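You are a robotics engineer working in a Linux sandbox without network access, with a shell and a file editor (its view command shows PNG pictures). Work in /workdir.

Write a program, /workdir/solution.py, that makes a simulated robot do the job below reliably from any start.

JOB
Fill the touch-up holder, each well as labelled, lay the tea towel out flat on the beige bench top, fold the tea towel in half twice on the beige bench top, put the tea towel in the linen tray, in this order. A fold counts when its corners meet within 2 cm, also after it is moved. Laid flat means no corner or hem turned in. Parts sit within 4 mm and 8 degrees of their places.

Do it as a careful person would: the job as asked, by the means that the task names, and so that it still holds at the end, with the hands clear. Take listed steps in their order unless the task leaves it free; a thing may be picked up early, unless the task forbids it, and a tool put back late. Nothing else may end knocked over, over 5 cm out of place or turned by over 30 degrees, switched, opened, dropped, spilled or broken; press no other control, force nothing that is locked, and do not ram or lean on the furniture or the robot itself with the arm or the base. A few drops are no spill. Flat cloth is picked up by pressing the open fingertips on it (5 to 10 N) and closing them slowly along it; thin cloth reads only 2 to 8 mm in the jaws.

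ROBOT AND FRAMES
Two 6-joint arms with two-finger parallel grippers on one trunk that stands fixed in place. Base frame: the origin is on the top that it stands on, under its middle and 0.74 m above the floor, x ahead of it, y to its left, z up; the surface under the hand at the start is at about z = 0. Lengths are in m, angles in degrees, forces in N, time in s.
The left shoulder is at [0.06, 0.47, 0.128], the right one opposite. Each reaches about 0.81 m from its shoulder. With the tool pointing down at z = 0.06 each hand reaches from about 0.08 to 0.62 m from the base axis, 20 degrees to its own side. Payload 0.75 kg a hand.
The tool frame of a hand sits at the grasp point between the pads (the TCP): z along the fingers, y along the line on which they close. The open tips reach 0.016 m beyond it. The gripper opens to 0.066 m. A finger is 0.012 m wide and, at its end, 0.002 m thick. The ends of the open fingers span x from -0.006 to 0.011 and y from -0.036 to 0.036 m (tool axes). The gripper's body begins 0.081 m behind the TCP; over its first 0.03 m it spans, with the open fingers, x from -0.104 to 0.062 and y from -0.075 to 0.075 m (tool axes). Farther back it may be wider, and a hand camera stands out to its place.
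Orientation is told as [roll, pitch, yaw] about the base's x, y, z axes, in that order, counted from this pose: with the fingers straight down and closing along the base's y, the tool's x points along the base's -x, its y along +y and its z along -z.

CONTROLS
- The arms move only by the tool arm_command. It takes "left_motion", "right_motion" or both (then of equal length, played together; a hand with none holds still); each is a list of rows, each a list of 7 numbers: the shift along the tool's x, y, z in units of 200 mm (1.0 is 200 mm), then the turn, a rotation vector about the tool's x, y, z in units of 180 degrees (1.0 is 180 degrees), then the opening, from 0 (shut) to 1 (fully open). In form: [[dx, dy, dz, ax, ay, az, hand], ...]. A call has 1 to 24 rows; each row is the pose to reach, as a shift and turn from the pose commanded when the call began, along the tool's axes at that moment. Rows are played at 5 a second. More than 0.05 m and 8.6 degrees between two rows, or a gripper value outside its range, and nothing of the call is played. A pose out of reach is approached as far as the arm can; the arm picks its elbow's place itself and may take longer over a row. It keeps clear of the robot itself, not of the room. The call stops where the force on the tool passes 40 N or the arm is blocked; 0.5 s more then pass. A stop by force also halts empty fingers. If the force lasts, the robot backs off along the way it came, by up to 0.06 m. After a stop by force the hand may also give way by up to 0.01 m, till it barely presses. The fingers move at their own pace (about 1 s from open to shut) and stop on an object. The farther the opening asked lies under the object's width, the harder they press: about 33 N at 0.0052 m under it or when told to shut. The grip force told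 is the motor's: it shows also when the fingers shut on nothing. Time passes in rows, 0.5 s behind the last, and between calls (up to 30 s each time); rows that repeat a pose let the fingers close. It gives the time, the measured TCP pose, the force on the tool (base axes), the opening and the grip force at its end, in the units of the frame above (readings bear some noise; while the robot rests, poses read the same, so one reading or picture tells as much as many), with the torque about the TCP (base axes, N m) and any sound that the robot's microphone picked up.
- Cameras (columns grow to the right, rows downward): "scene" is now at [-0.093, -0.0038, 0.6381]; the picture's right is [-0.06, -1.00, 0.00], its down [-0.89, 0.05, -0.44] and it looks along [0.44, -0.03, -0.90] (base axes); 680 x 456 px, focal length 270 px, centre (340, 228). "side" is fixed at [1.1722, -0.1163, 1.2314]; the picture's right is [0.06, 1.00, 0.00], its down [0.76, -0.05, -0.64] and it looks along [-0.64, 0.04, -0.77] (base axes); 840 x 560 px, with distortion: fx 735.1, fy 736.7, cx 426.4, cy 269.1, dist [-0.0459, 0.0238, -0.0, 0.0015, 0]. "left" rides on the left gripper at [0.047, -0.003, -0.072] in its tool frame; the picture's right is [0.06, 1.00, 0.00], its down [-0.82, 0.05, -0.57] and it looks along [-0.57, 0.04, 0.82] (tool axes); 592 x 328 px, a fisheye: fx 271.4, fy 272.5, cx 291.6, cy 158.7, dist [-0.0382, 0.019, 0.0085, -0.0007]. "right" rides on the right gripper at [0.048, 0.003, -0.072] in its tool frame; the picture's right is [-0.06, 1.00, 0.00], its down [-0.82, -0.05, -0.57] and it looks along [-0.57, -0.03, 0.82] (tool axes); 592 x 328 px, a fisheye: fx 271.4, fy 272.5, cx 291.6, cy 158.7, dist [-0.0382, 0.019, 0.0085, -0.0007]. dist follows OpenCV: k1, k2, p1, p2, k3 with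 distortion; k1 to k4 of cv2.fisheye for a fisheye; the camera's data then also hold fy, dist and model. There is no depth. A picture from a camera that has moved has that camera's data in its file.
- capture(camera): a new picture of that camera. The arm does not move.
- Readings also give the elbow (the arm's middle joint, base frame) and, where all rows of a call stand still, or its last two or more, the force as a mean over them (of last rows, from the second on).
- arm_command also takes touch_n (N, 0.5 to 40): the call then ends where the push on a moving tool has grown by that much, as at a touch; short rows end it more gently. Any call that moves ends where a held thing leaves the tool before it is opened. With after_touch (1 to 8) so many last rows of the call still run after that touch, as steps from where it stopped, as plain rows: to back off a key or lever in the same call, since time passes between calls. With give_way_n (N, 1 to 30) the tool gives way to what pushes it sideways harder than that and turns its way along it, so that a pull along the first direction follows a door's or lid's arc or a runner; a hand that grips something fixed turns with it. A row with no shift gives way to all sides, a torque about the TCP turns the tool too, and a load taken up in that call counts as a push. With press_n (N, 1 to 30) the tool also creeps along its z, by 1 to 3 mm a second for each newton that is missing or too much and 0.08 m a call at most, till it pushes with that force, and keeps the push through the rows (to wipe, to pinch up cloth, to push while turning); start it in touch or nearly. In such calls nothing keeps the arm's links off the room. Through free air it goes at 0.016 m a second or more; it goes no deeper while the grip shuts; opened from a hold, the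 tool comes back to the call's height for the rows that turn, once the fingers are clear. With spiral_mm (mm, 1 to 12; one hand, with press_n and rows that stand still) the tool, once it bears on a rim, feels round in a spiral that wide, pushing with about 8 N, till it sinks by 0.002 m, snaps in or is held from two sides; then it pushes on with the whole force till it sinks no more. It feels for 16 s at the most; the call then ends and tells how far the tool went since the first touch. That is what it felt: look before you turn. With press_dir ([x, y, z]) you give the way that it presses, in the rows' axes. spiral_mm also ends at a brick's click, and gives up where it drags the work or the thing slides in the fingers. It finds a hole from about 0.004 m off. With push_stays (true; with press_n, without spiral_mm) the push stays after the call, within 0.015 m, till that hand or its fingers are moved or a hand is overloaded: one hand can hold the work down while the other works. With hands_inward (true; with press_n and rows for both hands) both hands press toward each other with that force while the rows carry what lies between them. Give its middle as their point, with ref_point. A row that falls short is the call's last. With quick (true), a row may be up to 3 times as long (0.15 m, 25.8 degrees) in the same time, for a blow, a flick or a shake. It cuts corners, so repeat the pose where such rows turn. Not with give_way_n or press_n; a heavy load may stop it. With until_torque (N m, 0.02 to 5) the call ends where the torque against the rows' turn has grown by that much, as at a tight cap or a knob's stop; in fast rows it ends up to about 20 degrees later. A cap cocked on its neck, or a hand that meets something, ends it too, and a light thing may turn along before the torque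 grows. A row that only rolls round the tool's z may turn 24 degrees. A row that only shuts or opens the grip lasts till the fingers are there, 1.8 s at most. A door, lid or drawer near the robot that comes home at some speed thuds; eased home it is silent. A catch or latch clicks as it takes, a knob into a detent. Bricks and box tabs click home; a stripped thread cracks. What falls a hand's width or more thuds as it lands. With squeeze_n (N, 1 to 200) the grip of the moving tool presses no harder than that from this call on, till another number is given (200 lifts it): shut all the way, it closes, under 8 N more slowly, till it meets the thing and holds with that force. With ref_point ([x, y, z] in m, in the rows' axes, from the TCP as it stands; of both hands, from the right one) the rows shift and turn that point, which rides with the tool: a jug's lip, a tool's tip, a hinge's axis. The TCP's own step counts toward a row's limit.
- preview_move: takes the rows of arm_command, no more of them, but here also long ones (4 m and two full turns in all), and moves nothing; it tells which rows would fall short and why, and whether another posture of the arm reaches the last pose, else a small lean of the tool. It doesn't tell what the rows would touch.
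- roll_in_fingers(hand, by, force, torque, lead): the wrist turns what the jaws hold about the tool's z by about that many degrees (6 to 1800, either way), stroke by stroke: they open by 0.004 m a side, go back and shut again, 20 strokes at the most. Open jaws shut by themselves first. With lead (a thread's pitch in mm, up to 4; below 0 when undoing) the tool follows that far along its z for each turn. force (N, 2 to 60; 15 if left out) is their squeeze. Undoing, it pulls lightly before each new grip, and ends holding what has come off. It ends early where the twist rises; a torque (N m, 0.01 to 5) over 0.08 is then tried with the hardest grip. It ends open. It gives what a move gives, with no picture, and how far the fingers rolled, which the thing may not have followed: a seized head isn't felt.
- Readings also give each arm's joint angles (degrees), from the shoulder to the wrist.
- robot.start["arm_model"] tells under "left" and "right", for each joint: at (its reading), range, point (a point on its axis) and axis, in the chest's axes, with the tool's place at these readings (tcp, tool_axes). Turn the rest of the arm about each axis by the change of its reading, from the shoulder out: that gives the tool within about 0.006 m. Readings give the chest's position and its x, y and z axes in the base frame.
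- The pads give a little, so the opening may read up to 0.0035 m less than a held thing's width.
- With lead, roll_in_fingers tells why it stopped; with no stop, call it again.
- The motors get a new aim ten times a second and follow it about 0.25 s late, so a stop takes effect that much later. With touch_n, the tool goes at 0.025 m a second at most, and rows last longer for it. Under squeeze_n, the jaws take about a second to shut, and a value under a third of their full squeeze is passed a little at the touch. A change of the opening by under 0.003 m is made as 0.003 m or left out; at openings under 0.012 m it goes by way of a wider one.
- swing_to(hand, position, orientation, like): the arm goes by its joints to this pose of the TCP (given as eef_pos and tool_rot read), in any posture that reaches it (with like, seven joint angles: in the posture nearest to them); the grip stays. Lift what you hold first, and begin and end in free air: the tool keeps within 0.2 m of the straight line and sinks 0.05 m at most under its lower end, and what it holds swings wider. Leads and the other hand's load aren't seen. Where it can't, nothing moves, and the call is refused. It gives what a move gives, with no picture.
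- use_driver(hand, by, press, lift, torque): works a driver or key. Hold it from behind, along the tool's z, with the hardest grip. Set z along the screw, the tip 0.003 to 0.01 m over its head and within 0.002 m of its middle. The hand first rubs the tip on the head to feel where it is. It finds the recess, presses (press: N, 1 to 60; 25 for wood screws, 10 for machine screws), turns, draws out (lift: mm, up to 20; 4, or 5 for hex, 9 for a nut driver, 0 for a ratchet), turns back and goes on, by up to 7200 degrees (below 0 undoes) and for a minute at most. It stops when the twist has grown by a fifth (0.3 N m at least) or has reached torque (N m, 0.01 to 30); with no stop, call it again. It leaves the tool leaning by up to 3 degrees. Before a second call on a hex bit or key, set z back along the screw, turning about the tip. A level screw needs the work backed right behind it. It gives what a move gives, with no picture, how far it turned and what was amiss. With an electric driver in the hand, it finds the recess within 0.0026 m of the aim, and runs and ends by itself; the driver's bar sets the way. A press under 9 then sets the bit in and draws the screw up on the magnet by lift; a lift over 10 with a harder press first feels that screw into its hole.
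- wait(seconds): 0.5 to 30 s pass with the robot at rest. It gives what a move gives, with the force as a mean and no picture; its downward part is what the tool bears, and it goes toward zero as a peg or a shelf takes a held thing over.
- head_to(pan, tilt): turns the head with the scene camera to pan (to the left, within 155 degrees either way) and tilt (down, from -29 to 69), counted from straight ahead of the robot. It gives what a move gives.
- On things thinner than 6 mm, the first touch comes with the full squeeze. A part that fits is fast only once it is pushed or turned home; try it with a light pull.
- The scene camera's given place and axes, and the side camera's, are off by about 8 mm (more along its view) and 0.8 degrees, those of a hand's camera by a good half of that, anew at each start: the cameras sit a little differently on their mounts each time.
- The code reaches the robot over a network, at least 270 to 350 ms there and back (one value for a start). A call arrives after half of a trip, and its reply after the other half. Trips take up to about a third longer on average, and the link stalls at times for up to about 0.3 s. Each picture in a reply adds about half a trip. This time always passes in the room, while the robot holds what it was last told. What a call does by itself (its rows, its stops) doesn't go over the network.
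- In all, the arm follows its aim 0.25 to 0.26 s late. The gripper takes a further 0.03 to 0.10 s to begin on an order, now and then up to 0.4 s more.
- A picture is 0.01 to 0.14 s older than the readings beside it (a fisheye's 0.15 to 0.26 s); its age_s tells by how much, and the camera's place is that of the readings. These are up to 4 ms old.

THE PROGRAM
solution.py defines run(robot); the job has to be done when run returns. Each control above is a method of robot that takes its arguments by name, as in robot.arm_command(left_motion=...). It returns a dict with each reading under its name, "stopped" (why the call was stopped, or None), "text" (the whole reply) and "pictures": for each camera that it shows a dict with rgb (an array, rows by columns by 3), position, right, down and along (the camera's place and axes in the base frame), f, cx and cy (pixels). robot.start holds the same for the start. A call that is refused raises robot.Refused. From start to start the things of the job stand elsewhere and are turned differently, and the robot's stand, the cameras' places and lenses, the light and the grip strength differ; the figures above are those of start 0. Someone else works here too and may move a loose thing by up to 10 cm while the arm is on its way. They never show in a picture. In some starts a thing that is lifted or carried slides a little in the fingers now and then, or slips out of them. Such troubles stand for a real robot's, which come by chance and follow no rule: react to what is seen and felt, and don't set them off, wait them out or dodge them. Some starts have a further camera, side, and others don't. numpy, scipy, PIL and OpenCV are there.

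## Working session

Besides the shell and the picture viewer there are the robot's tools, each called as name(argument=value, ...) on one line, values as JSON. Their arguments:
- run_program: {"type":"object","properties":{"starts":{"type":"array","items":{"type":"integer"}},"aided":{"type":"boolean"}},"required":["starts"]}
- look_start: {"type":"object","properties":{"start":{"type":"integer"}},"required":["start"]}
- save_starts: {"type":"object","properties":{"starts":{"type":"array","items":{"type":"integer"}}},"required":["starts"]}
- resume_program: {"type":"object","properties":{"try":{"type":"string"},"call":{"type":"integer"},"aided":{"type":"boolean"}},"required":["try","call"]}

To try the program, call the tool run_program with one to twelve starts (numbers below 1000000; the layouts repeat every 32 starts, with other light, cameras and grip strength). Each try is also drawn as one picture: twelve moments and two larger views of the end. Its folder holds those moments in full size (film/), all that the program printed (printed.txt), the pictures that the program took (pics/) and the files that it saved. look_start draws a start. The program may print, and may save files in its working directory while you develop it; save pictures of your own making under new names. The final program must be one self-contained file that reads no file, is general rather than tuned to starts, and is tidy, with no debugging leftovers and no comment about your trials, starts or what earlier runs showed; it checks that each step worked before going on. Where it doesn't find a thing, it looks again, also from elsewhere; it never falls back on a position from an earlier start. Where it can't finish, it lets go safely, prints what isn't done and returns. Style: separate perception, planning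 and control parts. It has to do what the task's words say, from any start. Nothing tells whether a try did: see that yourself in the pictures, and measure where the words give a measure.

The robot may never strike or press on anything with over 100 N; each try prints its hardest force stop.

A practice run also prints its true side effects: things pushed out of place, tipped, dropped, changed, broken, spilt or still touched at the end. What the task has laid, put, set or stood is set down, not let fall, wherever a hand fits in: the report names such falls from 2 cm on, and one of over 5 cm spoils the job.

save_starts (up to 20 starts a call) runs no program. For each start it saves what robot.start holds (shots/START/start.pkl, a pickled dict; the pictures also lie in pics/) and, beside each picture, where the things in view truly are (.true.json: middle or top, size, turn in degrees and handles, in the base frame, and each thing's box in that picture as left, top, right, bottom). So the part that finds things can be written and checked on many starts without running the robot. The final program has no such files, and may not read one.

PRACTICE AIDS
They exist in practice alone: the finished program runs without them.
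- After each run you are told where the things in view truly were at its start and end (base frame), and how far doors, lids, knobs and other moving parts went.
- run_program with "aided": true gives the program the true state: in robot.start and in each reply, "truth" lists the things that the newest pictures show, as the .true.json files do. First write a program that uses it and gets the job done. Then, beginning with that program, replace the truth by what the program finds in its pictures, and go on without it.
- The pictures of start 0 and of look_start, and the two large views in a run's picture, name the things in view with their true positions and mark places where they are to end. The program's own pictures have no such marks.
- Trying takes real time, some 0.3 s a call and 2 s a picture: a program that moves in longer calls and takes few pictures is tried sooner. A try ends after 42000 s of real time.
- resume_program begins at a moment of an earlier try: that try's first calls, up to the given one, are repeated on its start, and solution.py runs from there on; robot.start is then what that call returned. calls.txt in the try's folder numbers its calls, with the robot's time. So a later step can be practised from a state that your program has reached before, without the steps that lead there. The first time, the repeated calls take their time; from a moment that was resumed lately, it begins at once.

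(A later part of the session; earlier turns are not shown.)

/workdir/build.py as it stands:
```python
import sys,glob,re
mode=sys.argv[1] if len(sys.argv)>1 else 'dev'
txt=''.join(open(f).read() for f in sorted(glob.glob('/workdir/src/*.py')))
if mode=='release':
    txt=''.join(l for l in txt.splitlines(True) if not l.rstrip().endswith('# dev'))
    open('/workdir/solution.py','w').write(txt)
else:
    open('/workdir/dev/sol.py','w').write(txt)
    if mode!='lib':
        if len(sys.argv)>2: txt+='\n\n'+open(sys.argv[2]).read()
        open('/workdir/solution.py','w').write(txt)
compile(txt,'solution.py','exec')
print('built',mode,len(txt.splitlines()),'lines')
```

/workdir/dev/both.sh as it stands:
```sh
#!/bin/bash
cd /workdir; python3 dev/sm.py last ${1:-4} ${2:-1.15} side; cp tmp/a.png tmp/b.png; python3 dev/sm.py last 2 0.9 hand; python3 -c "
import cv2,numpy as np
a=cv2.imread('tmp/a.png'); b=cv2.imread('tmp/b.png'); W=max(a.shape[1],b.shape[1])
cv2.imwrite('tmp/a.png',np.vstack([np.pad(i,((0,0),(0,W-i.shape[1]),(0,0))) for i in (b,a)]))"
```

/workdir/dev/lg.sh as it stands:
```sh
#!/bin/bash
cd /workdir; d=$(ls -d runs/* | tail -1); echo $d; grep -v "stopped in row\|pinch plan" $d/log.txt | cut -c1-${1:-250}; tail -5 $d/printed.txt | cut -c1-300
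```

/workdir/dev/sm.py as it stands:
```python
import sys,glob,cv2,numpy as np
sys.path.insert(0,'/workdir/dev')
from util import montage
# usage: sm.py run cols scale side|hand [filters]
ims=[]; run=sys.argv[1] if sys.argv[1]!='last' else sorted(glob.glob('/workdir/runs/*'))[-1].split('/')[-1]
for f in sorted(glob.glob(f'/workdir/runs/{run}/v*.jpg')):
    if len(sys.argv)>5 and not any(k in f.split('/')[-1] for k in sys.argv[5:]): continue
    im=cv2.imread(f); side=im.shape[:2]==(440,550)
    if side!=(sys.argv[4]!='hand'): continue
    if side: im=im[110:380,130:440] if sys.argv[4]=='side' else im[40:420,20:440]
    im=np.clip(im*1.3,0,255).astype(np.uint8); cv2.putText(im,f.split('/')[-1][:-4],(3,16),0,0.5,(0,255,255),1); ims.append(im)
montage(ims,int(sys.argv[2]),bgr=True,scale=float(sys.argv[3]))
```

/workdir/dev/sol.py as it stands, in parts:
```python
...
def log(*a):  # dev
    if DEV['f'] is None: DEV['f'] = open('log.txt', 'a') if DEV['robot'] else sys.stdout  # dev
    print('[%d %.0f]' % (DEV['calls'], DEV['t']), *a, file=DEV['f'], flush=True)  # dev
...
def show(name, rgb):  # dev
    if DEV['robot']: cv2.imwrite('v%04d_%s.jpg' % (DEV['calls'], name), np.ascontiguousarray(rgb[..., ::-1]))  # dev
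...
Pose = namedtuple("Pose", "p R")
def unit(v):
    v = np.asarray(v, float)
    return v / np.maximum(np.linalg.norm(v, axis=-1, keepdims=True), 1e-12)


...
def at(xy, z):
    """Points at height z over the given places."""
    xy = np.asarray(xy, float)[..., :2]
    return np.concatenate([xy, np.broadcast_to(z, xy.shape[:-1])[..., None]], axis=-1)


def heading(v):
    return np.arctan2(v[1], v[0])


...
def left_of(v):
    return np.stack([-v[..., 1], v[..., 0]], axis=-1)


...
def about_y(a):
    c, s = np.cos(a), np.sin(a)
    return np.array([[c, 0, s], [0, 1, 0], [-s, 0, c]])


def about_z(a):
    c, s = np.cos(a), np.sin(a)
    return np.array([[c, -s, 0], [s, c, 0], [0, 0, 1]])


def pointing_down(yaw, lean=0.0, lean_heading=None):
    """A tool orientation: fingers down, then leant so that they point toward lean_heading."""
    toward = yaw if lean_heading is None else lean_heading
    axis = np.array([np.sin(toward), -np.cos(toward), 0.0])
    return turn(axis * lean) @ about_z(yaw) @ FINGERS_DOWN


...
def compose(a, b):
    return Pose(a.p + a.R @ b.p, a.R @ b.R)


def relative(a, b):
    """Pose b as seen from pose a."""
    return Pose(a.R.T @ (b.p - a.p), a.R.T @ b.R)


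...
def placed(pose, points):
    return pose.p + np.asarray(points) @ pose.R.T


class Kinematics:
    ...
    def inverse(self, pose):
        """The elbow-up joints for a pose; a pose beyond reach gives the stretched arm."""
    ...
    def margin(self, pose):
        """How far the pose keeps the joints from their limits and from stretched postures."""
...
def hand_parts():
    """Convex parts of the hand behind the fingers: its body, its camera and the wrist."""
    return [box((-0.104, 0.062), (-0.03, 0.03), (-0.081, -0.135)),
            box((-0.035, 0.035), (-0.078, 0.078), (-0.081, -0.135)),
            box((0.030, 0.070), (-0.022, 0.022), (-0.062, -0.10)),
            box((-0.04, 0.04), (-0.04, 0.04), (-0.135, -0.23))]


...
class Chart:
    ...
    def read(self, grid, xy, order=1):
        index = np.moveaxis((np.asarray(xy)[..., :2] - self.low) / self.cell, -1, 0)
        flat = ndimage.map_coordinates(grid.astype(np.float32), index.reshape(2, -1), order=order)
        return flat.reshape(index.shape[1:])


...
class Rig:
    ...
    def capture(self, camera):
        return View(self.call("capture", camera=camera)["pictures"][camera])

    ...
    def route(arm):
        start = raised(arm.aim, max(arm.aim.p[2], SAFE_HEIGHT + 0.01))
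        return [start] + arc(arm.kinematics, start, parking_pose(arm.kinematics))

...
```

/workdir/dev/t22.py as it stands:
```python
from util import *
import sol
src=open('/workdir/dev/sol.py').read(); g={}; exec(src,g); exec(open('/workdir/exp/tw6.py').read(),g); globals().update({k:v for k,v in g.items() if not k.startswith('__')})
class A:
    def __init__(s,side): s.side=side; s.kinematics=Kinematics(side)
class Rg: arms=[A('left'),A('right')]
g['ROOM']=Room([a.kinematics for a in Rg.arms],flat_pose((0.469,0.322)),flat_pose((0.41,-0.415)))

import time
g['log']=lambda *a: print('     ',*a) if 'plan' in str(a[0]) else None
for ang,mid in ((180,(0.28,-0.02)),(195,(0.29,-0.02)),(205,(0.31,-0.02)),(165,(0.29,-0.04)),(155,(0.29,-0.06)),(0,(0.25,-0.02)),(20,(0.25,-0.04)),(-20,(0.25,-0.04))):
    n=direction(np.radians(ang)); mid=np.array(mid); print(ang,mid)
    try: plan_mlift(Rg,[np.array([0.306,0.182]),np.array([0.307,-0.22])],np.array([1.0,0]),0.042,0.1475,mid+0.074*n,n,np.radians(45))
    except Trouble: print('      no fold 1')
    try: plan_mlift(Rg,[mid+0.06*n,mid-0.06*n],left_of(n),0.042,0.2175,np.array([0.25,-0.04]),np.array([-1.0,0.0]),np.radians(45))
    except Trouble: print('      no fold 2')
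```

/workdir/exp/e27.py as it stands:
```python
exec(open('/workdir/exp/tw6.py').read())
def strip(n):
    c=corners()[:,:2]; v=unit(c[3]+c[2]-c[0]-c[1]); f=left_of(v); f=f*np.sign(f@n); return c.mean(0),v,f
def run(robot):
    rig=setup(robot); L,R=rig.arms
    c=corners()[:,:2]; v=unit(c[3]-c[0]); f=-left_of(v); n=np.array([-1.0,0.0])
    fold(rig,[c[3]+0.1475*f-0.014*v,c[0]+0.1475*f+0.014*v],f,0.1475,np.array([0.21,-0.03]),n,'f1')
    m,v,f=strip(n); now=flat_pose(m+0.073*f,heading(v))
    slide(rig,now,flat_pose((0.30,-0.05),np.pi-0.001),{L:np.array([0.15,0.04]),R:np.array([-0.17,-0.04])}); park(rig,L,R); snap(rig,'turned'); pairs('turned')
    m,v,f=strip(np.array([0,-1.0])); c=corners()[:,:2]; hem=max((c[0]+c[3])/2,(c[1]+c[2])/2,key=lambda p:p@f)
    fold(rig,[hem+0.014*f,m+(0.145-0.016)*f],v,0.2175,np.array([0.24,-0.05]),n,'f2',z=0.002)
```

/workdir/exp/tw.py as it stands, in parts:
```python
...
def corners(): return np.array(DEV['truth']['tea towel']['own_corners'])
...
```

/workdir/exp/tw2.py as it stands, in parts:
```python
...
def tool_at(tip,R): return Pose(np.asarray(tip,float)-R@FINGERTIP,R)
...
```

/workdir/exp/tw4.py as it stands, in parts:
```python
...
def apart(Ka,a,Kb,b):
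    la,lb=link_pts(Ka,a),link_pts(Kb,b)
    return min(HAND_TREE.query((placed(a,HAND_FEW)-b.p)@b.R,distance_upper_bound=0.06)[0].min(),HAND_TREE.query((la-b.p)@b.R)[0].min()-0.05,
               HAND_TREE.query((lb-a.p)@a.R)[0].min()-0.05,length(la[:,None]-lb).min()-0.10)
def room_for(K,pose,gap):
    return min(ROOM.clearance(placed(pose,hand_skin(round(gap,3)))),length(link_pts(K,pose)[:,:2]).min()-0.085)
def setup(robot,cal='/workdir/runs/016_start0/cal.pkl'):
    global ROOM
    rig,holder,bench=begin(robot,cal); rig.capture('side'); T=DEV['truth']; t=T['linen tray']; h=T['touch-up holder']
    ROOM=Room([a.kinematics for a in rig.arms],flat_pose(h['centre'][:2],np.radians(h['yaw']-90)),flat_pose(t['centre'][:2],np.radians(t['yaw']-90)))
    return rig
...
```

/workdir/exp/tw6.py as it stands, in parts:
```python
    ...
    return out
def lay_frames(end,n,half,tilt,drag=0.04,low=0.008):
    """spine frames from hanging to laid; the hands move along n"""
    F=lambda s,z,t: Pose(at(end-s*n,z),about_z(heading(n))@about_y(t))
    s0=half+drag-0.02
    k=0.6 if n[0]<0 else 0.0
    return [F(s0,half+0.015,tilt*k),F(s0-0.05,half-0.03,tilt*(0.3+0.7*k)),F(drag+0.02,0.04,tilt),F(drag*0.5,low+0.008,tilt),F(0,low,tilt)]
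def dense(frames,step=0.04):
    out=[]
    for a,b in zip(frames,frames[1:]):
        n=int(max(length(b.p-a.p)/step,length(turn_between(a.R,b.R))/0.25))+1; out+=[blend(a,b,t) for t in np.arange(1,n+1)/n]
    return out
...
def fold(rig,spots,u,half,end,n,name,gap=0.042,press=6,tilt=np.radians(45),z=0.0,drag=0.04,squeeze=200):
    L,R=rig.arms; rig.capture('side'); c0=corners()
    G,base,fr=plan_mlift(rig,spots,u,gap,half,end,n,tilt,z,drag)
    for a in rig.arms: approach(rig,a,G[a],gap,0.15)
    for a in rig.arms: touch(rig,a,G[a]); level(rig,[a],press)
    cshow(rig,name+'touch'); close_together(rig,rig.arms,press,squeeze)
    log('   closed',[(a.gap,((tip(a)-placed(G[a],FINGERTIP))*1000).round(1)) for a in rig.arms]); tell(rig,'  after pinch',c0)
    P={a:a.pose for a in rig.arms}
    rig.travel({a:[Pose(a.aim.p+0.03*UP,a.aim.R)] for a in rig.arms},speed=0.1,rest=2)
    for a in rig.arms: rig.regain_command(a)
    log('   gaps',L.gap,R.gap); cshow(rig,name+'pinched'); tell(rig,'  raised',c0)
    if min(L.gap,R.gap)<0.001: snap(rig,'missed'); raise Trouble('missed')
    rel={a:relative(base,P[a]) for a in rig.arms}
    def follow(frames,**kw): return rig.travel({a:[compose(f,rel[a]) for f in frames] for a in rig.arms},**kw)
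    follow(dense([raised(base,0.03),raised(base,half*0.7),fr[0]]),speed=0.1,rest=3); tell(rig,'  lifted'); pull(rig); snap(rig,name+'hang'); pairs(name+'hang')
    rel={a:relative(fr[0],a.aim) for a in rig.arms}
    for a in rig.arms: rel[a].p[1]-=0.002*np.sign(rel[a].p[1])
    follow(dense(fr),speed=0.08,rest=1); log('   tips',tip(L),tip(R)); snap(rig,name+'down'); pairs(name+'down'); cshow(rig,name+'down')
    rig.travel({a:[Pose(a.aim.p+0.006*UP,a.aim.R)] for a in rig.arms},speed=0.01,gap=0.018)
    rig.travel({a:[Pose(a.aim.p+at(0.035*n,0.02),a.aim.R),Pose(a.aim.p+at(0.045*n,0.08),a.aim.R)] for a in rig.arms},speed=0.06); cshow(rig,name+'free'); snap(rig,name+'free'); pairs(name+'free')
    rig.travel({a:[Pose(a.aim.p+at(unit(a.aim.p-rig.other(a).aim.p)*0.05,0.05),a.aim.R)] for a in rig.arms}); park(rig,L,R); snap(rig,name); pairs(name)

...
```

```bash
cd /workdir/dev; python3 - <<'EOF'
s=open('t22.py').read().split("import time\ng['log']")[0]
s+='''
n=np.array([-1.0,0]); L,R=Rg.arms
for end in ((0.24,-0.05),(0.22,-0.02)):
  m=np.array([0.30,end[1]]); base=Pose(at(m,0),about_z(np.pi)); fr=lay_frames(np.array(end),n,0.2175,np.radians(45)); frames=dense([base,Pose(at(m,0.15),base.R)]+fr,0.08)
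  for a,s in ((L,1),(R,-1)):
    for lean in (10,15,20):
        gg=tool_at(at(m+[0,s*0.058],0),pointing_down(s*np.pi/2,np.radians(lean),-s*np.pi/2)); route=[compose(f,relative(base,gg)) for f in frames]
        print(end,a.side,lean,np.round([a.kinematics.margin(p) for p in route],2),'room %.3f'%min(room_for(a.kinematics,p,0.0) for p in route),'low %.3f'%placed(route[-1],np.vstack(hand_parts()))[:,2].min())
    print(np.degrees([a.kinematics.inverse(p) for p in route[::3]]).round())
'''
exec(s)
EOF
```

```text
(0.24, -0.05) left 10 [ 0.46  0.44  0.49  0.29 -0.15  0.41  0.15 -0.    0.33  0.47  0.52] room -0.004 low 0.016
(0.24, -0.05) left 15 [0.51 0.48 0.52 0.45 0.18 0.44 0.16 0.03 0.42 0.5  0.53] room 0.009 low 0.012
(0.24, -0.05) left 20 [0.58 0.53 0.57 0.57 0.35 0.49 0.19 0.07 0.36 0.41 0.41] room 0.027 low 0.008
[[ -58.   23.   87.  -13.   53. -142.]
 [ -52.   26.   59.    1.   68. -139.]
 [ -62.   18.   90.   32.   39. -164.]
 [ -82.   25.  111.   76.   39.  135.]]
(0.24, -0.05) right 10 [0.61 0.58 0.62 0.66 0.68 0.48 0.17 0.08 0.46 0.49 0.5 ] room 0.072 low 0.016
(0.24, -0.05) right 15 [0.67 0.64 0.67 0.72 0.76 0.55 0.21 0.11 0.37 0.33 0.34] room 0.062 low 0.012
(0.24, -0.05) right 20 [0.58 0.71 0.74 0.79 0.76 0.47 0.27 0.17 0.19 0.14 0.16] room 0.053 low 0.008
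[[  50.    9.  109.   17.   48.  130.]
 [  44.   10.   83.    3.   60.  130.]
 [  54.    3.  111.  -30.   30.  159.]
 [  79.   12.  134.  -92.   36. -119.]]
(0.22, -0.02) left 10 [0.5  0.48 0.51 0.55 0.4  0.37 0.09 0.07 0.42 0.56 0.61] room 0.005 low 0.016
(0.22, -0.02) left 15 [0.56 0.52 0.55 0.59 0.52 0.41 0.11 0.11 0.47 0.51 0.52] room 0.022 low 0.012
(0.22, -0.02) left 20 [0.63 0.58 0.6  0.64 0.63 0.46 0.13 0.17 0.37 0.36 0.36] room 0.029 low 0.008
[[ -56.   18.   95.  -14.   51. -138.]
 [ -51.   19.   70.    1.   64. -138.]
 [ -62.   12.  100.   34.   37. -168.]
 [ -84.   21.  119.   79.   39.  129.]]
(0.22, -0.02) right 10 [0.56 0.54 0.56 0.6  0.63 0.4  0.1  0.11 0.5  0.56 0.58] room 0.039 low 0.016
(0.22, -0.02) right 15 [0.63 0.59 0.61 0.64 0.69 0.45 0.12 0.15 0.43 0.43 0.44] room 0.048 low 0.012
(0.22, -0.02) right 20 [0.6  0.65 0.67 0.7  0.75 0.5  0.16 0.21 0.3  0.26 0.28] room 0.058 low 0.008
[[  53.   13.  103.   16.   49.  134.]
 [  48.   12.   80.    1.   61.  135.]
 [  60.    6.  108.  -34.   34.  166.]
 [  83.   16.  128.  -85.   38. -123.]]
```

```bash
cd /workdir/dev; python3 - <<'EOF'
s=open('t22.py').read().split("import time\ng['log']")[0]
s+='''
L,R=Rg.arms
for n,end,tilt in (((1,0),(0.36,-0.04),45),((1,0),(0.38,-0.04),40),((-1,0),(0.26,-0.04),35)):
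  n=np.array(n,float); m=np.array([0.30,end[1]]); base=Pose(at(m,0),about_z(heading(n))); fr=lay_frames(np.array(end),n,0.2175,np.radians(tilt)); frames=dense([base,Pose(at(m,0.15),base.R)]+fr,0.08)
  for flip,lean in ((1,15),(-1,28)):
    rs=[]
    for a,s in ((L,1),(R,-1)):
        gg=tool_at(at(m+[0,s*0.058],0),pointing_down(flip*s*np.pi/2,np.radians(lean),-s*np.pi/2)); route=[compose(f,relative(base,gg)) for f in frames]; rs.append(gg)
        print(end,a.side,lean,np.round([a.kinematics.margin(p) for p in route],2),'room %.3f'%min(room_for(a.kinematics,p,0.0) for p in route),'low %.3f'%placed(route[-1],np.vstack(hand_parts()))[:,2].min(),'q6',np.degrees([a.kinematics.inverse(p)[5] for p in route[::3]]).round())
    print('  apart',apart(L.kinematics,rs[0],R.kinematics,rs[1]))
'''
exec(s)
EOF
```

```text
(0.36, -0.04) left 15 [0.53 0.49 0.37 0.22 0.07 0.31 0.5  0.63 0.37 0.2  0.08] room 0.003 low 0.012 q6 [-145. -162. -146. -137.]
(0.36, -0.04) right 15 [0.67 0.62 0.47 0.3  0.12 0.42 0.64 0.76 0.56 0.41 0.34] room 0.060 low 0.012 q6 [137. 158. 138. 125.]
  apart 0.028873561965836212
(0.36, -0.04) left 28 [0.51 0.72 0.73 0.76 0.82 0.82 0.87 0.74 0.48 0.33 0.26] room 0.010 low 0.003 q6 [47. 22. 41. 51.]
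(0.36, -0.04) right 28 [0.47 0.69 0.71 0.75 0.81 0.82 0.89 0.91 0.63 0.49 0.43] room 0.061 low 0.003 q6 [-59. -28. -50. -62.]
  apart 0.016360803122934593
(0.38, -0.04) left 15 [0.53 0.49 0.38 0.25 0.12 0.34 0.51 0.63 0.36 0.18 0.  ] room 0.023 low 0.022 q6 [-145. -160. -146. -137.]
(0.38, -0.04) right 15 [0.67 0.62 0.49 0.34 0.18 0.46 0.66 0.78 0.56 0.42 0.34] room 0.066 low 0.022 q6 [137. 155. 137. 125.]
  apart 0.028873561965836212
(0.38, -0.04) left 28 [0.51 0.72 0.73 0.77 0.83 0.83 0.88 0.73 0.48 0.33 0.25] room 0.028 low 0.012 q6 [47. 24. 42. 51.]
(0.38, -0.04) right 28 [0.47 0.69 0.71 0.76 0.81 0.83 0.88 0.9  0.64 0.49 0.43] room 0.079 low 0.012 q6 [-59. -31. -51. -62.]
  apart 0.016360803122934593
(0.26, -0.04) left 15 [ 0.53  0.49  0.56  0.35 -0.26  0.58  0.39  0.11  0.08  0.28  0.36] room 0.055 low 0.032 q6 [-145. -139. -153.  159.]
(0.26, -0.04) right 15 [0.67 0.62 0.68 0.75 0.49 0.69 0.48 0.14 0.18 0.26 0.28] room 0.069 low 0.032 q6 [ 137.  132.  147. -150.]
  apart 0.028873561965836212
(0.26, -0.04) left 28 [0.51 0.72 0.78 0.62 0.27 0.59 0.34 0.14 0.06 0.1  0.13] room 0.075 low 0.021 q6 [ 47.  48.  38. -43.]
(0.26, -0.04) right 28 [ 0.47  0.69  0.74  0.78  0.68  0.51  0.25  0.02 -0.04 -0.02 -0.05] room 0.087 low 0.021 q6 [-59. -58. -51.  64.]
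  apart 0.016360803122934593
```

```bash
cd /workdir && sed -i "s/np.array(\[0.24,-0.05\]),n,'f2',z=0.002)/np.array([0.38,-0.04]),-n,'f2',z=0.002,tilt=np.radians(40))/" exp/e27.py && python3 build.py dev exp/e27.py
```

```text
built dev 1674 lines
```

resume_program(try="runs/031_start0", call=371, aided=true)

```text
start 0: the program crashed; ended at 840 s after 93 calls; force stops 0; side effects: tk towel is still touched; picture: runs/041_start0/film.png
truly, at the start (base frame, m): cleaner bottle middle [0.035, 0.133, 0.053], turned -175.0 degrees; swab tube middle [0.122, 0.154, 0.043], turned -133.0 degrees; cavity paint pot middle [0.221, 0.215, 0.03], turned 92.0 degrees; primer pot middle [0.304, 0.379, 0.03], turned -76.0 degrees; thinner bottle middle [0.389, 0.181, 0.04], turned 47.0 degrees; polish jar middle [0.181, 0.385, 0.028], turned 116.0 degrees; grease pot middle [0.268, 0.461, 0.028], turned -78.0 degrees; brush tube middle [0.024, 0.278, 0.043], turned 170.0 degrees; sanding paste pot middle [0.326, 0.313, 0.028], turned -26.0 degrees; tea towel middle [0.434, -0.061, 0.021], its own corners [[0.446, -0.108, 0.002], [0.314, -0.132, 0.01], [0.495, 0.01, 0.03], [0.559, -0.116, 0.001]], 22% lying open; beige bench top top [0.26, -0.02, 0.0], turned 90.0 degrees; tray top [0.41, -0.415, 0.004], turned 90.0 degrees; touch-up holder middle [0.475, 0.32, 0.016], turned 90.0 degrees; linen tray middle [0.41, -0.415, 0.015], turned 90.0 degrees
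truly, at the end (base frame, m): cleaner bottle middle [0.403, 0.261, 0.059], turned -161.0 degrees; swab tube middle [0.402, 0.322, 0.049], turned -78.0 degrees; cavity paint pot middle [0.402, 0.383, 0.036], turned 136.0 degrees; primer pot middle [0.464, 0.262, 0.036], turned -83.0 degrees; thinner bottle middle [0.463, 0.321, 0.046], turned 38.0 degrees; polish jar middle [0.465, 0.382, 0.034], turned 139.0 degrees; grease pot middle [0.525, 0.261, 0.034], turned -100.0 degrees; brush tube middle [0.526, 0.321, 0.049], turned -106.0 degrees; sanding paste pot middle [0.526, 0.382, 0.034], turned -5.0 degrees; tea towel middle [0.327, 0.025, 0.005], its own corners [[0.462, -0.056, 0.001], [0.476, -0.029, 0.005], [0.323, 0.202, 0.001], [0.279, 0.197, 0.001]], 42% lying open; beige bench top top [0.26, -0.02, 0.0], turned 90.0 degrees; tray top [0.41, -0.415, 0.004], turned 90.0 degrees; touch-up holder middle [0.469, 0.322, 0.016], turned 90.0 degrees; linen tray middle [0.41, -0.415, 0.015], turned 90.0 degrees
Traceback (most recent call last):
  File "solution.py", line 1674, in run
    fold(rig,[hem+0.014*f,m+(0.145-0.016)*f],v,0.2175,np.array([0.38,-0.04]),-n,'f2',z=0.002,tilt=np.radians(40))
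    ~~~~^^^^^^^^^^^^^^^^^^^^^^^^^^^^^^^^^^^^^^^^^^^^^^^^^^^^^^^^^^^^^^^^^^^^^^^^^^^^^^^^^^^^^^^^^^^^^^^^^^^^^^^^^
  File "<string>", line 57, in fold
<run_path>.Trouble: missed
```

```bash
cd /workdir && dev/lg.sh 230; python3 dev/sm.py last 4 1.1 side
```

```text
runs/041_start0
[3 0]    options left [0.3065 0.1823] 10
[3 0]    options right [ 0.3075 -0.2207] 11
[3 0]    options left [ 0.3075 -0.2207] 0
[3 0]    options right [0.3065 0.1823] 0
[3 0]    plan cost 0.07 apart 0.248 [0.636 0.055 0.021] [0.567 0.052 0.021] [array([  0., -90.]), array([ 0., 90.])]
[3 0]    route room 0.045 apart 0.211
[5 694]    route room 0.068 apart 0.231
[15 710]    level left 0.52/1.16/8 -0.20/-2.38/4 0.21/0.70/10 -0.09/-1.67/5 0.40/0.82/12 -0.59/-0.59/4 at [0.3071 0.1792 0.0004]
[20 718]    level right -0.37/-0.92/7 -0.15/1.17/5 -0.15/-0.19/10 at [ 0.3084 -0.2194  0.0028]
[23 728]    closed [(0.0027, array([ 1.8, -4.7,  0.1])), (0.0022, array([1.2, 1.6, 2.8]))]
[24 728]   after pinch corners [[23, -6, 0], [-14, -5, 0], [-15, 2, 0], [21, -1, 0]] sides [247. 428. 252. 436.] open 0.9 top 0.019
[27 732]    gaps 0.0027 0.0021
[30 732]   raised corners [[24, -5, 0], [-16, -3, 0], [-20, 1, 0], [17, 0, 0]] sides [244. 425. 251. 436.] open 0.88 top 0.034
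[32 737]   lifted corners [[384, -250, 25], [390, -244, 31], [383, 181, 22], [366, 182, 13]] sides [ 10. 425.  19. 433.] open 0.13 top 0.16
[36 742]    pull [0.401 0.404 0.409 0.411] [ 2.7  5.2  7.  10.3]
[37 742] f1hang [[0.383, -0.249, 0.025], [0.389, -0.241, 0.033], [0.386, 0.182, 0.03], [0.367, 0.183, 0.019]] open 0.11 top 0.165 sides [0.013 0.423 0.022 0.432] diag [0.431 0.425]
[37 742] f1hang pairs [(0, 1, [-0.006, -0.008, -0.008], 0.013), (3, 2, [-0.019, 0.001, -0.011], 0.022), (0, 3, [0.016, -0.432, 0.006], 0.432), (1, 2, [0.003, -0.423, 0.003], 0.423)]
[38 747]    tips [0.2109 0.1743 0.0095] [ 0.2086 -0.2366  0.0101]
[39 747] f1down [[0.303, -0.247, 0.001], [0.336, -0.241, 0.004], [0.336, 0.184, 0.004], [0.301, 0.188, 0.001]] open 0.51 top 0.024 sides [0.034 0.425 0.035 0.435] diag [0.432 0.43 ]
[39 747] f1down pairs [(0, 1, [-0.033, -0.006, -0.003], 0.034), (3, 2, [-0.035, 0.004, -0.003], 0.035), (0, 3, [0.002, -0.435, 0.0], 0.435), (1, 2, [0.0, -0.425, 0.0], 0.425)]
[46 753] f1free [[0.303, -0.252, 0.001], [0.334, -0.248, 0.005], [0.334, 0.174, 0.003], [0.299, 0.178, 0.001]] open 0.5 top 0.011 sides [0.032 0.422 0.035 0.43 ] diag [0.427 0.427]
[46 753] f1free pairs [(0, 1, [-0.031, -0.004, -0.004], 0.032), (3, 2, [-0.035, 0.004, -0.002], 0.035), (0, 3, [0.004, -0.43, 0.0], 0.43), (1, 2, [0.0, -0.422, 0.002], 0.422)]
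[49 760] f1 [[0.303, -0.252, 0.001], [0.334, -0.248, 0.005], [0.334, 0.174, 0.003], [0.299, 0.178, 0.001]] open 0.5 top 0.011 sides [0.032 0.422 0.035 0.43 ] diag [0.427 0.427]
[49 760] f1 pairs [(0, 1, [-0.031, -0.004, -0.004], 0.032), (3, 2, [-0.035, 0.004, -0.002], 0.035), (0, 3, [0.004, -0.43, 0.0], 0.43), (1, 2, [0.0, -0.422, 0.002], 0.422)]
[49 760]    route room 0.086 apart 0.438
[50 765]    route room 0.079 apart 0.195
[55 776]    slide 1 [array([204., 112.,  -1.]), array([ 288., -206.,    3.])] dist 0.3287 apart 0.199 room [np.float64(0.077), np.float64(0.065)] [np.float64(0.8), np.float64(4.1)]
[56 777]    slide 2 [array([182., 100.,  -1.]), array([ 328., -196.,    4.])] dist 0.3297 apart 0.200 room [np.float64(0.046), np.float64(0.08)] [np.float64(0.0), np.float64(3.5)]
[57 779]    slide 3 [array([164.,  78.,  -3.]), array([ 373., -174.,    4.])] dist 0.3287 apart 0.195 room [np.float64(0.028), np.float64(0.098)] [np.float64(6.5), np.float64(3.4)]
[58 781]    slide 4 [array([139.,  48.,  -4.]), array([ 409., -149.,    4.])] dist 0.3341 apart 0.177 room [np.float64(0.009), np.float64(0.122)] [np.float64(0.5), np.float64(4.2)]
[59 783]    slide 5 [array([135.,  19.,  -4.]), array([ 438., -120.,    4.])] dist 0.3339 apart 0.146 room [np.float64(0.017), np.float64(0.153)] [np.float64(1.1), np.float64(4.1)]
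[60 784]    slide 6 [array([128., -19.,  -5.]), array([458., -81.,   4.])] dist 0.3364 apart 0.106 room [np.float64(0.033), np.float64(0.185)] [np.float64(0.0), np.float64(3.3)]
[61 786]    slide 7 [array([133., -54.,  -5.]), array([469., -45.,   4.])] dist 0.3364 apart 0.066 room [np.float64(0.05), np.float64(0.159)] [np.float64(2.9), np.float64(3.1)]
[66 793]    SHORT right hand out of reach, approached as far as the arm can row 2 (row 2: the arm is stretched; short by 0.041 m and 0.0 degrees)
[69 795] turned [[0.522, -0.007, 0.001], [0.525, 0.023, 0.005], [0.274, 0.197, 0.004], [0.243, 0.18, 0.001]] open 0.45 top 0.028 sides [0.03  0.305 0.035 0.336] diag [0.321 0.323]
[69 795] turned pairs [(0, 1, [-0.003, -0.03, -0.004], 0.03), (3, 2, [-0.031, -0.017, -0.003], 0.035), (0, 3, [0.279, -0.187, 0.0], 0.336), (1, 2, [0.251, -0.174, 0.001], 0.305)]
[70 795]    options left [0.3746 0.0749] 5
[70 795]    options right [ 0.3184 -0.0084] 6
[70 795]    options left [ 0.3184 -0.0084] 0
[70 795]    options right [0.3746 0.0749] 0
[70 795]    plan cost 0.88 apart 0.022 [0.125 0.023 0.017] [0.392 0.072 0.015] [array([20., 56.]), array([25., 56.])]
[70 795]    route room 0.043 apart -0.017
[71 798]    SHORT left hand out of reach, approached as far as the arm can row 1 (row 1: the arm is stretched; short by 0.016 m and 2.0 degrees)
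[72 799]    route room 0.163 apart -0.043
[73 800]    SHORT right hand out of reach, approached as far as the arm can row 1 (row 1: the arm is stretched; short by 0.032 m and 0.0 degrees)
[76 809]    SHORT left hand out of reach, approached as far as the arm can row 13 (row 13: the arm would meet the other arm; short by 0.004 m and 1.0 degrees)
[79 815]    level left -1.73/-2.31/2 0.20/-0.23/6 at [0.3762 0.0721 0.0008]
[82 822]    level right 0.10/-0.36/2 at [ 0.3206 -0.0038  0.0089]
[85 834]    closed [(0.0, array([ 2.1, -3.2, -2.3])), (0.0, array([2.8, 7.6, 5.7]))]
[86 834]   after pinch corners [[-61, -49, 0], [-49, -53, 0], [50, 11, -3], [35, 22, 0]] sides [ 30. 282.  46. 316.] open 0.41 top 0.031
[89 838]    gaps 0.0 0.0
[92 838]   raised corners [[-60, -49, 0], [-49, -52, 0], [49, 5, -3], [36, 17, 0]] sides [ 31. 277.  44. 312.] open 0.42 top 0.032
[93 838] missed [[0.462, -0.056, 0.001], [0.476, -0.029, 0.005], [0.323, 0.202, 0.001], [0.279, 0.197, 0.001]] open 0.42 top 0.032 sides [0.031 0.277 0.044 0.312] diag [0.293 0.3  ]
  File "solution.py", line 1674, in run
    fold(rig,[hem+0.014*f,m+(0.145-0.016)*f],v,0.2175,np.array([0.38,-0.04]),-n,'f2',z=0.002,tilt=np.radians(40))
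    ~~~~^^^^^^^^^^^^^^^^^^^^^^^^^^^^^^^^^^^^^^^^^^^^^^^^^^^^^^^^^^^^^^^^^^^^^^^^^^^^^^^^^^^^^^^^^^^^^^^^^^^^^^^^^
  File "<string>", line 57, in fold
<run_path>.Trouble: missed
```

```bash
cd /workdir && dev/both.sh 4 1.1
```

```text
(no output)
```

View /workdir/tmp/a.png

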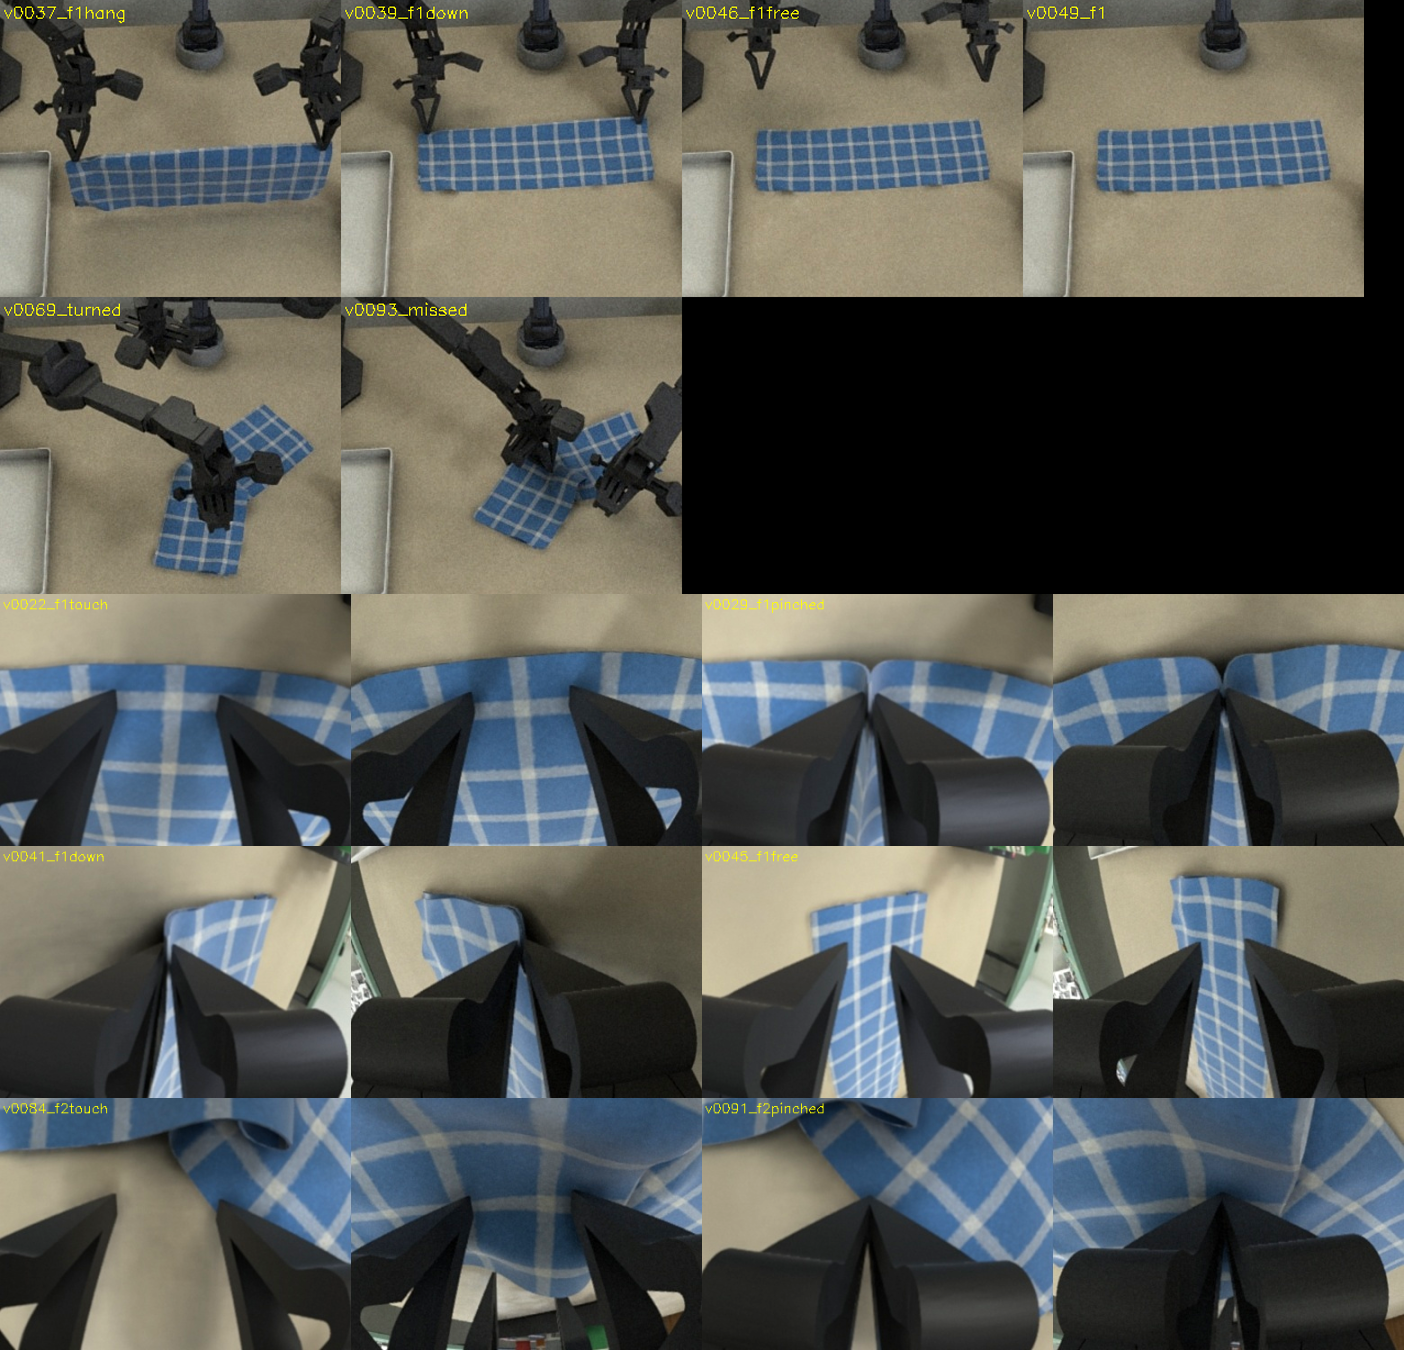

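```bash
cd /workdir && python3 - <<'EOF'
s=open('exp/tw6.py').read()
a=s.index("def lay_frames"); b=s.index("def dense")
s=s[:a]+'''LAY=dict(shallow=0.10,dip=0.035,drag=0.03,trace=False,hang_tilt=0.0,speed=0.08)
def lay_frames(end,n,half,tilt,drag=None,low=0.008):
    """spine frames from hanging to laid; the hands move along n"""
    F=lambda s,z,t: Pose(at(end-s*n,z),about_z(heading(n))@about_y(t))
    top=half-0.012; z1=top-LAY['dip']; s1=z1-0.01+LAY['drag']; k=LAY['hang_tilt']
    return [F(s1+LAY['shallow']+0.015,top+0.022,tilt*k),F(s1+LAY['shallow'],top+0.004,tilt*k),F(s1,z1,tilt*(0.2+0.8*k)),F(LAY['drag']+0.02,0.035,tilt),F(LAY['drag']*0.5,low+0.006,tilt),F(0,low,tilt)]
'''+s[b:]
s=s.replace("""    follow(dense(fr),speed=0.08,rest=1); log""","""    if LAY['trace']:
        for f in dense(fr,0.022):
            follow([f],speed=LAY['speed']); rig.capture('side'); t=(tip(L)+tip(R))/2; c=corners()
            log('     tip s,z',((t[:2]-end)@n*1000).round(),(t[2]*1000).round(),'corners behind',((t-c)[:,:2]@n*1000).round(),'z',(c[:,2]*1000).round())
            if LAY['trace']==2: show('tr',rig.capture('left').rgb[0:280,100:490])
    else: follow(dense(fr),speed=LAY['speed'],rest=1)
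    log""")
open('exp/tw6.py','w').write(s)
EOF
cat > exp/e28.py <<'EOF'
exec(open('/workdir/exp/tw6.py').read())
def run(robot):
    rig=setup(robot); L,R=rig.arms; LAY.update(trace=2,hang_tilt=0.3)
    c=corners()[:,:2]; v=unit(c[3]-c[0]); f=-left_of(v); n=np.array([-1.0,0.0])
    fold(rig,[c[3]+0.1475*f-0.014*v,c[0]+0.1475*f+0.014*v],f,0.1475,np.array([0.19,-0.03]),n,'f1')
EOF
python3 build.py dev exp/e28.py
```

```text
built dev 1668 lines
```

resume_program(try="runs/031_start0", call=371, aided=true)

```text
start 0: the program ran to its end; ended at 793 s after 93 calls; force stops 0; side effects: none; picture: runs/042_start0/film.png
truly, at the start (base frame, m): cleaner bottle middle [0.035, 0.133, 0.053], turned -175.0 degrees; swab tube middle [0.122, 0.154, 0.043], turned -133.0 degrees; cavity paint pot middle [0.221, 0.215, 0.03], turned 92.0 degrees; primer pot middle [0.304, 0.379, 0.03], turned -76.0 degrees; thinner bottle middle [0.389, 0.181, 0.04], turned 47.0 degrees; polish jar middle [0.181, 0.385, 0.028], turned 116.0 degrees; grease pot middle [0.268, 0.461, 0.028], turned -78.0 degrees; brush tube middle [0.024, 0.278, 0.043], turned 170.0 degrees; sanding paste pot middle [0.326, 0.313, 0.028], turned -26.0 degrees; tea towel middle [0.434, -0.061, 0.021], its own corners [[0.446, -0.108, 0.002], [0.314, -0.132, 0.01], [0.495, 0.01, 0.03], [0.559, -0.116, 0.001]], 22% lying open; beige bench top top [0.26, -0.02, 0.0], turned 90.0 degrees; tray top [0.41, -0.415, 0.004], turned 90.0 degrees; touch-up holder middle [0.475, 0.32, 0.016], turned 90.0 degrees; linen tray middle [0.41, -0.415, 0.015], turned 90.0 degrees
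truly, at the end (base frame, m): cleaner bottle middle [0.403, 0.261, 0.059], turned -161.0 degrees; swab tube middle [0.402, 0.322, 0.049], turned -78.0 degrees; cavity paint pot middle [0.402, 0.383, 0.036], turned 136.0 degrees; primer pot middle [0.464, 0.262, 0.036], turned -83.0 degrees; thinner bottle middle [0.463, 0.321, 0.046], turned 38.0 degrees; polish jar middle [0.465, 0.382, 0.034], turned 139.0 degrees; grease pot middle [0.525, 0.261, 0.034], turned -100.0 degrees; brush tube middle [0.526, 0.321, 0.049], turned -106.0 degrees; sanding paste pot middle [0.526, 0.382, 0.034], turned -5.0 degrees; tea towel middle [0.25, -0.042, 0.002], its own corners [[0.318, -0.254, 0.005], [0.313, -0.25, 0.007], [0.314, 0.171, 0.003], [0.317, 0.175, 0.001]], 51% lying open; beige bench top top [0.26, -0.02, 0.0], turned 90.0 degrees; tray top [0.41, -0.415, 0.004], turned 90.0 degrees; linen tray middle [0.41, -0.415, 0.015], turned 90.0 degrees; touch-up holder middle [0.469, 0.322, 0.016], turned 90.0 degrees; steel parts dish middle [0.12, 0.81, 0.191], turned 90.0 degrees
```

```bash
cd /workdir && dev/lg.sh 200 | grep -v "options\|route room"; python3 dev/sm.py last 5 0.72 hand _tr
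```

```text
runs/042_start0
[3 0]    plan cost 0.07 apart 0.248 [0.631 0.046 0.021] [0.567 0.054 0.021] [array([  0., -90.]), array([ 0., 90.])]
[15 710]    level left 0.73/1.41/11 -0.25/-2.11/4 0.20/0.65/10 -0.09/-0.92/6 0.30/0.66/10 -0.15/-1.19/4 at [0.3076 0.1802 0.0004]
[20 718]    level right -0.37/-1.06/7 0.05/1.70/5 0.05/-0.36/10 at [ 0.3086 -0.2199  0.0026]
[23 727]    closed [(0.0025, array([ 1.4, -3.9,  0.1])), (0.0022, array([1.3, 1. , 2.6]))]
[24 727]   after pinch corners [[23, -7, 0], [-14, -5, 0], [-15, 2, 0], [21, -1, 0]] sides [247. 428. 252. 437.] open 0.9 top 0.019
[27 732]    gaps 0.0025 0.0022
[30 732]   raised corners [[24, -5, 0], [-16, -3, 0], [-21, 1, 0], [18, 0, 0]] sides [244. 425. 249. 436.] open 0.88 top 0.034
[32 737]   lifted corners [[417, -253, 28], [425, -244, 30], [434, 181, 28], [405, 179, 24]] sides [ 12. 425.  29. 432.] open 0.14 top 0.17
[36 743]    pull [0.401 0.406 0.41  0.412] [ 3.5  4.6  6.7 10.2]
[37 743] f1hang [[0.424, -0.25, 0.02], [0.432, -0.241, 0.025], [0.429, 0.181, 0.02], [0.414, 0.183, 0.013]] open 0.08 top 0.16 sides [0.013 0.422 0.017 0.433] diag [0.431 0.425]
[37 743] f1hang pairs [(0, 1, [-0.008, -0.009, -0.005], 0.013), (3, 2, [-0.015, 0.002, -0.007], 0.017), (0, 3, [0.01, -0.433, 0.007], 0.433), (1, 2, [0.003, -0.422, 0.005], 0.422)]
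[39 744]      tip s,z -227.0 133.0 corners behind [ 4. 11. 10. -7.] z [ 7. 12.  8.  1.]
[42 747]      tip s,z -220.0 125.0 corners behind [ 7. 17. 19.  6.] z [1. 5. 2. 1.]
[45 749]      tip s,z -200.0 119.0 corners behind [26. 37. 41. 26.] z [1. 3. 1. 1.]
[48 752]      tip s,z -180.0 112.0 corners behind [45. 47. 41. 37.] z [1. 4. 1. 1.]
[51 754]      tip s,z -160.0 105.0 corners behind [60. 62. 60. 56.] z [1. 5. 1. 1.]
[54 756]      tip s,z -139.0 99.0 corners behind [66. 67. 67. 64.] z [1. 5. 1. 1.]
[57 759]      tip s,z -120.0 91.0 corners behind [74. 75. 77. 74.] z [1. 5. 2. 1.]
[60 761]      tip s,z -105.0 79.0 corners behind [87. 88. 89. 86.] z [1. 5. 2. 1.]
[63 764]      tip s,z -92.0 67.0 corners behind [ 97.  98. 100.  96.] z [3. 6. 3. 1.]
[66 766]      tip s,z -79.0 59.0 corners behind [102. 103. 105. 102.] z [5. 7. 4. 1.]
[69 768]      tip s,z -64.0 50.0 corners behind [109. 110. 112. 109.] z [5. 7. 4. 1.]
[72 771]      tip s,z -49.0 37.0 corners behind [117. 117. 118. 117.] z [5. 8. 4. 1.]
[75 773]      tip s,z -33.0 27.0 corners behind [120. 120. 122. 121.] z [6. 8. 4. 1.]
[78 776]      tip s,z -15.0 16.0 corners behind [124. 123. 126. 127.] z [6. 8. 4. 1.]
[81 778]      tip s,z -0.0 10.0 corners behind [126. 124. 127. 130.] z [6. 8. 3. 1.]
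[82 778]    tips [0.1914 0.1747 0.009 ] [ 0.1887 -0.2385  0.0105]
[83 778] f1down [[0.316, -0.247, 0.006], [0.314, -0.241, 0.008], [0.317, 0.182, 0.003], [0.32, 0.186, 0.001]] open 0.51 top 0.023 sides [0.007 0.423 0.005 0.433] diag [0.429 0.427]
[83 778] f1down pairs [(0, 1, [0.002, -0.006, -0.002], 0.007), (3, 2, [0.003, 0.004, -0.002], 0.005), (0, 3, [-0.004, -0.433, 0.005], 0.433), (1, 2, [-0.003, -0.423, 0.005], 0.423)]
[90 785] f1free [[0.318, -0.254, 0.005], [0.313, -0.25, 0.007], [0.314, 0.171, 0.003], [0.317, 0.175, 0.001]] open 0.51 top 0.01 sides [0.007 0.421 0.005 0.429] diag [0.425 0.425]
[90 785] f1free pairs [(0, 1, [0.005, -0.004, -0.002], 0.007), (3, 2, [0.003, 0.004, -0.002], 0.005), (0, 3, [0.001, -0.429, 0.004], 0.429), (1, 2, [-0.001, -0.421, 0.004], 0.421)]
[93 792] f1 [[0.318, -0.254, 0.005], [0.313, -0.25, 0.007], [0.314, 0.171, 0.003], [0.317, 0.175, 0.001]] open 0.51 top 0.01 sides [0.007 0.421 0.005 0.429] diag [0.425 0.425]
[93 792] f1 pairs [(0, 1, [0.005, -0.004, -0.002], 0.007), (3, 2, [0.003, 0.004, -0.002], 0.005), (0, 3, [0.001, -0.429, 0.004], 0.429), (1, 2, [-0.001, -0.421, 0.004], 0.421)]
```

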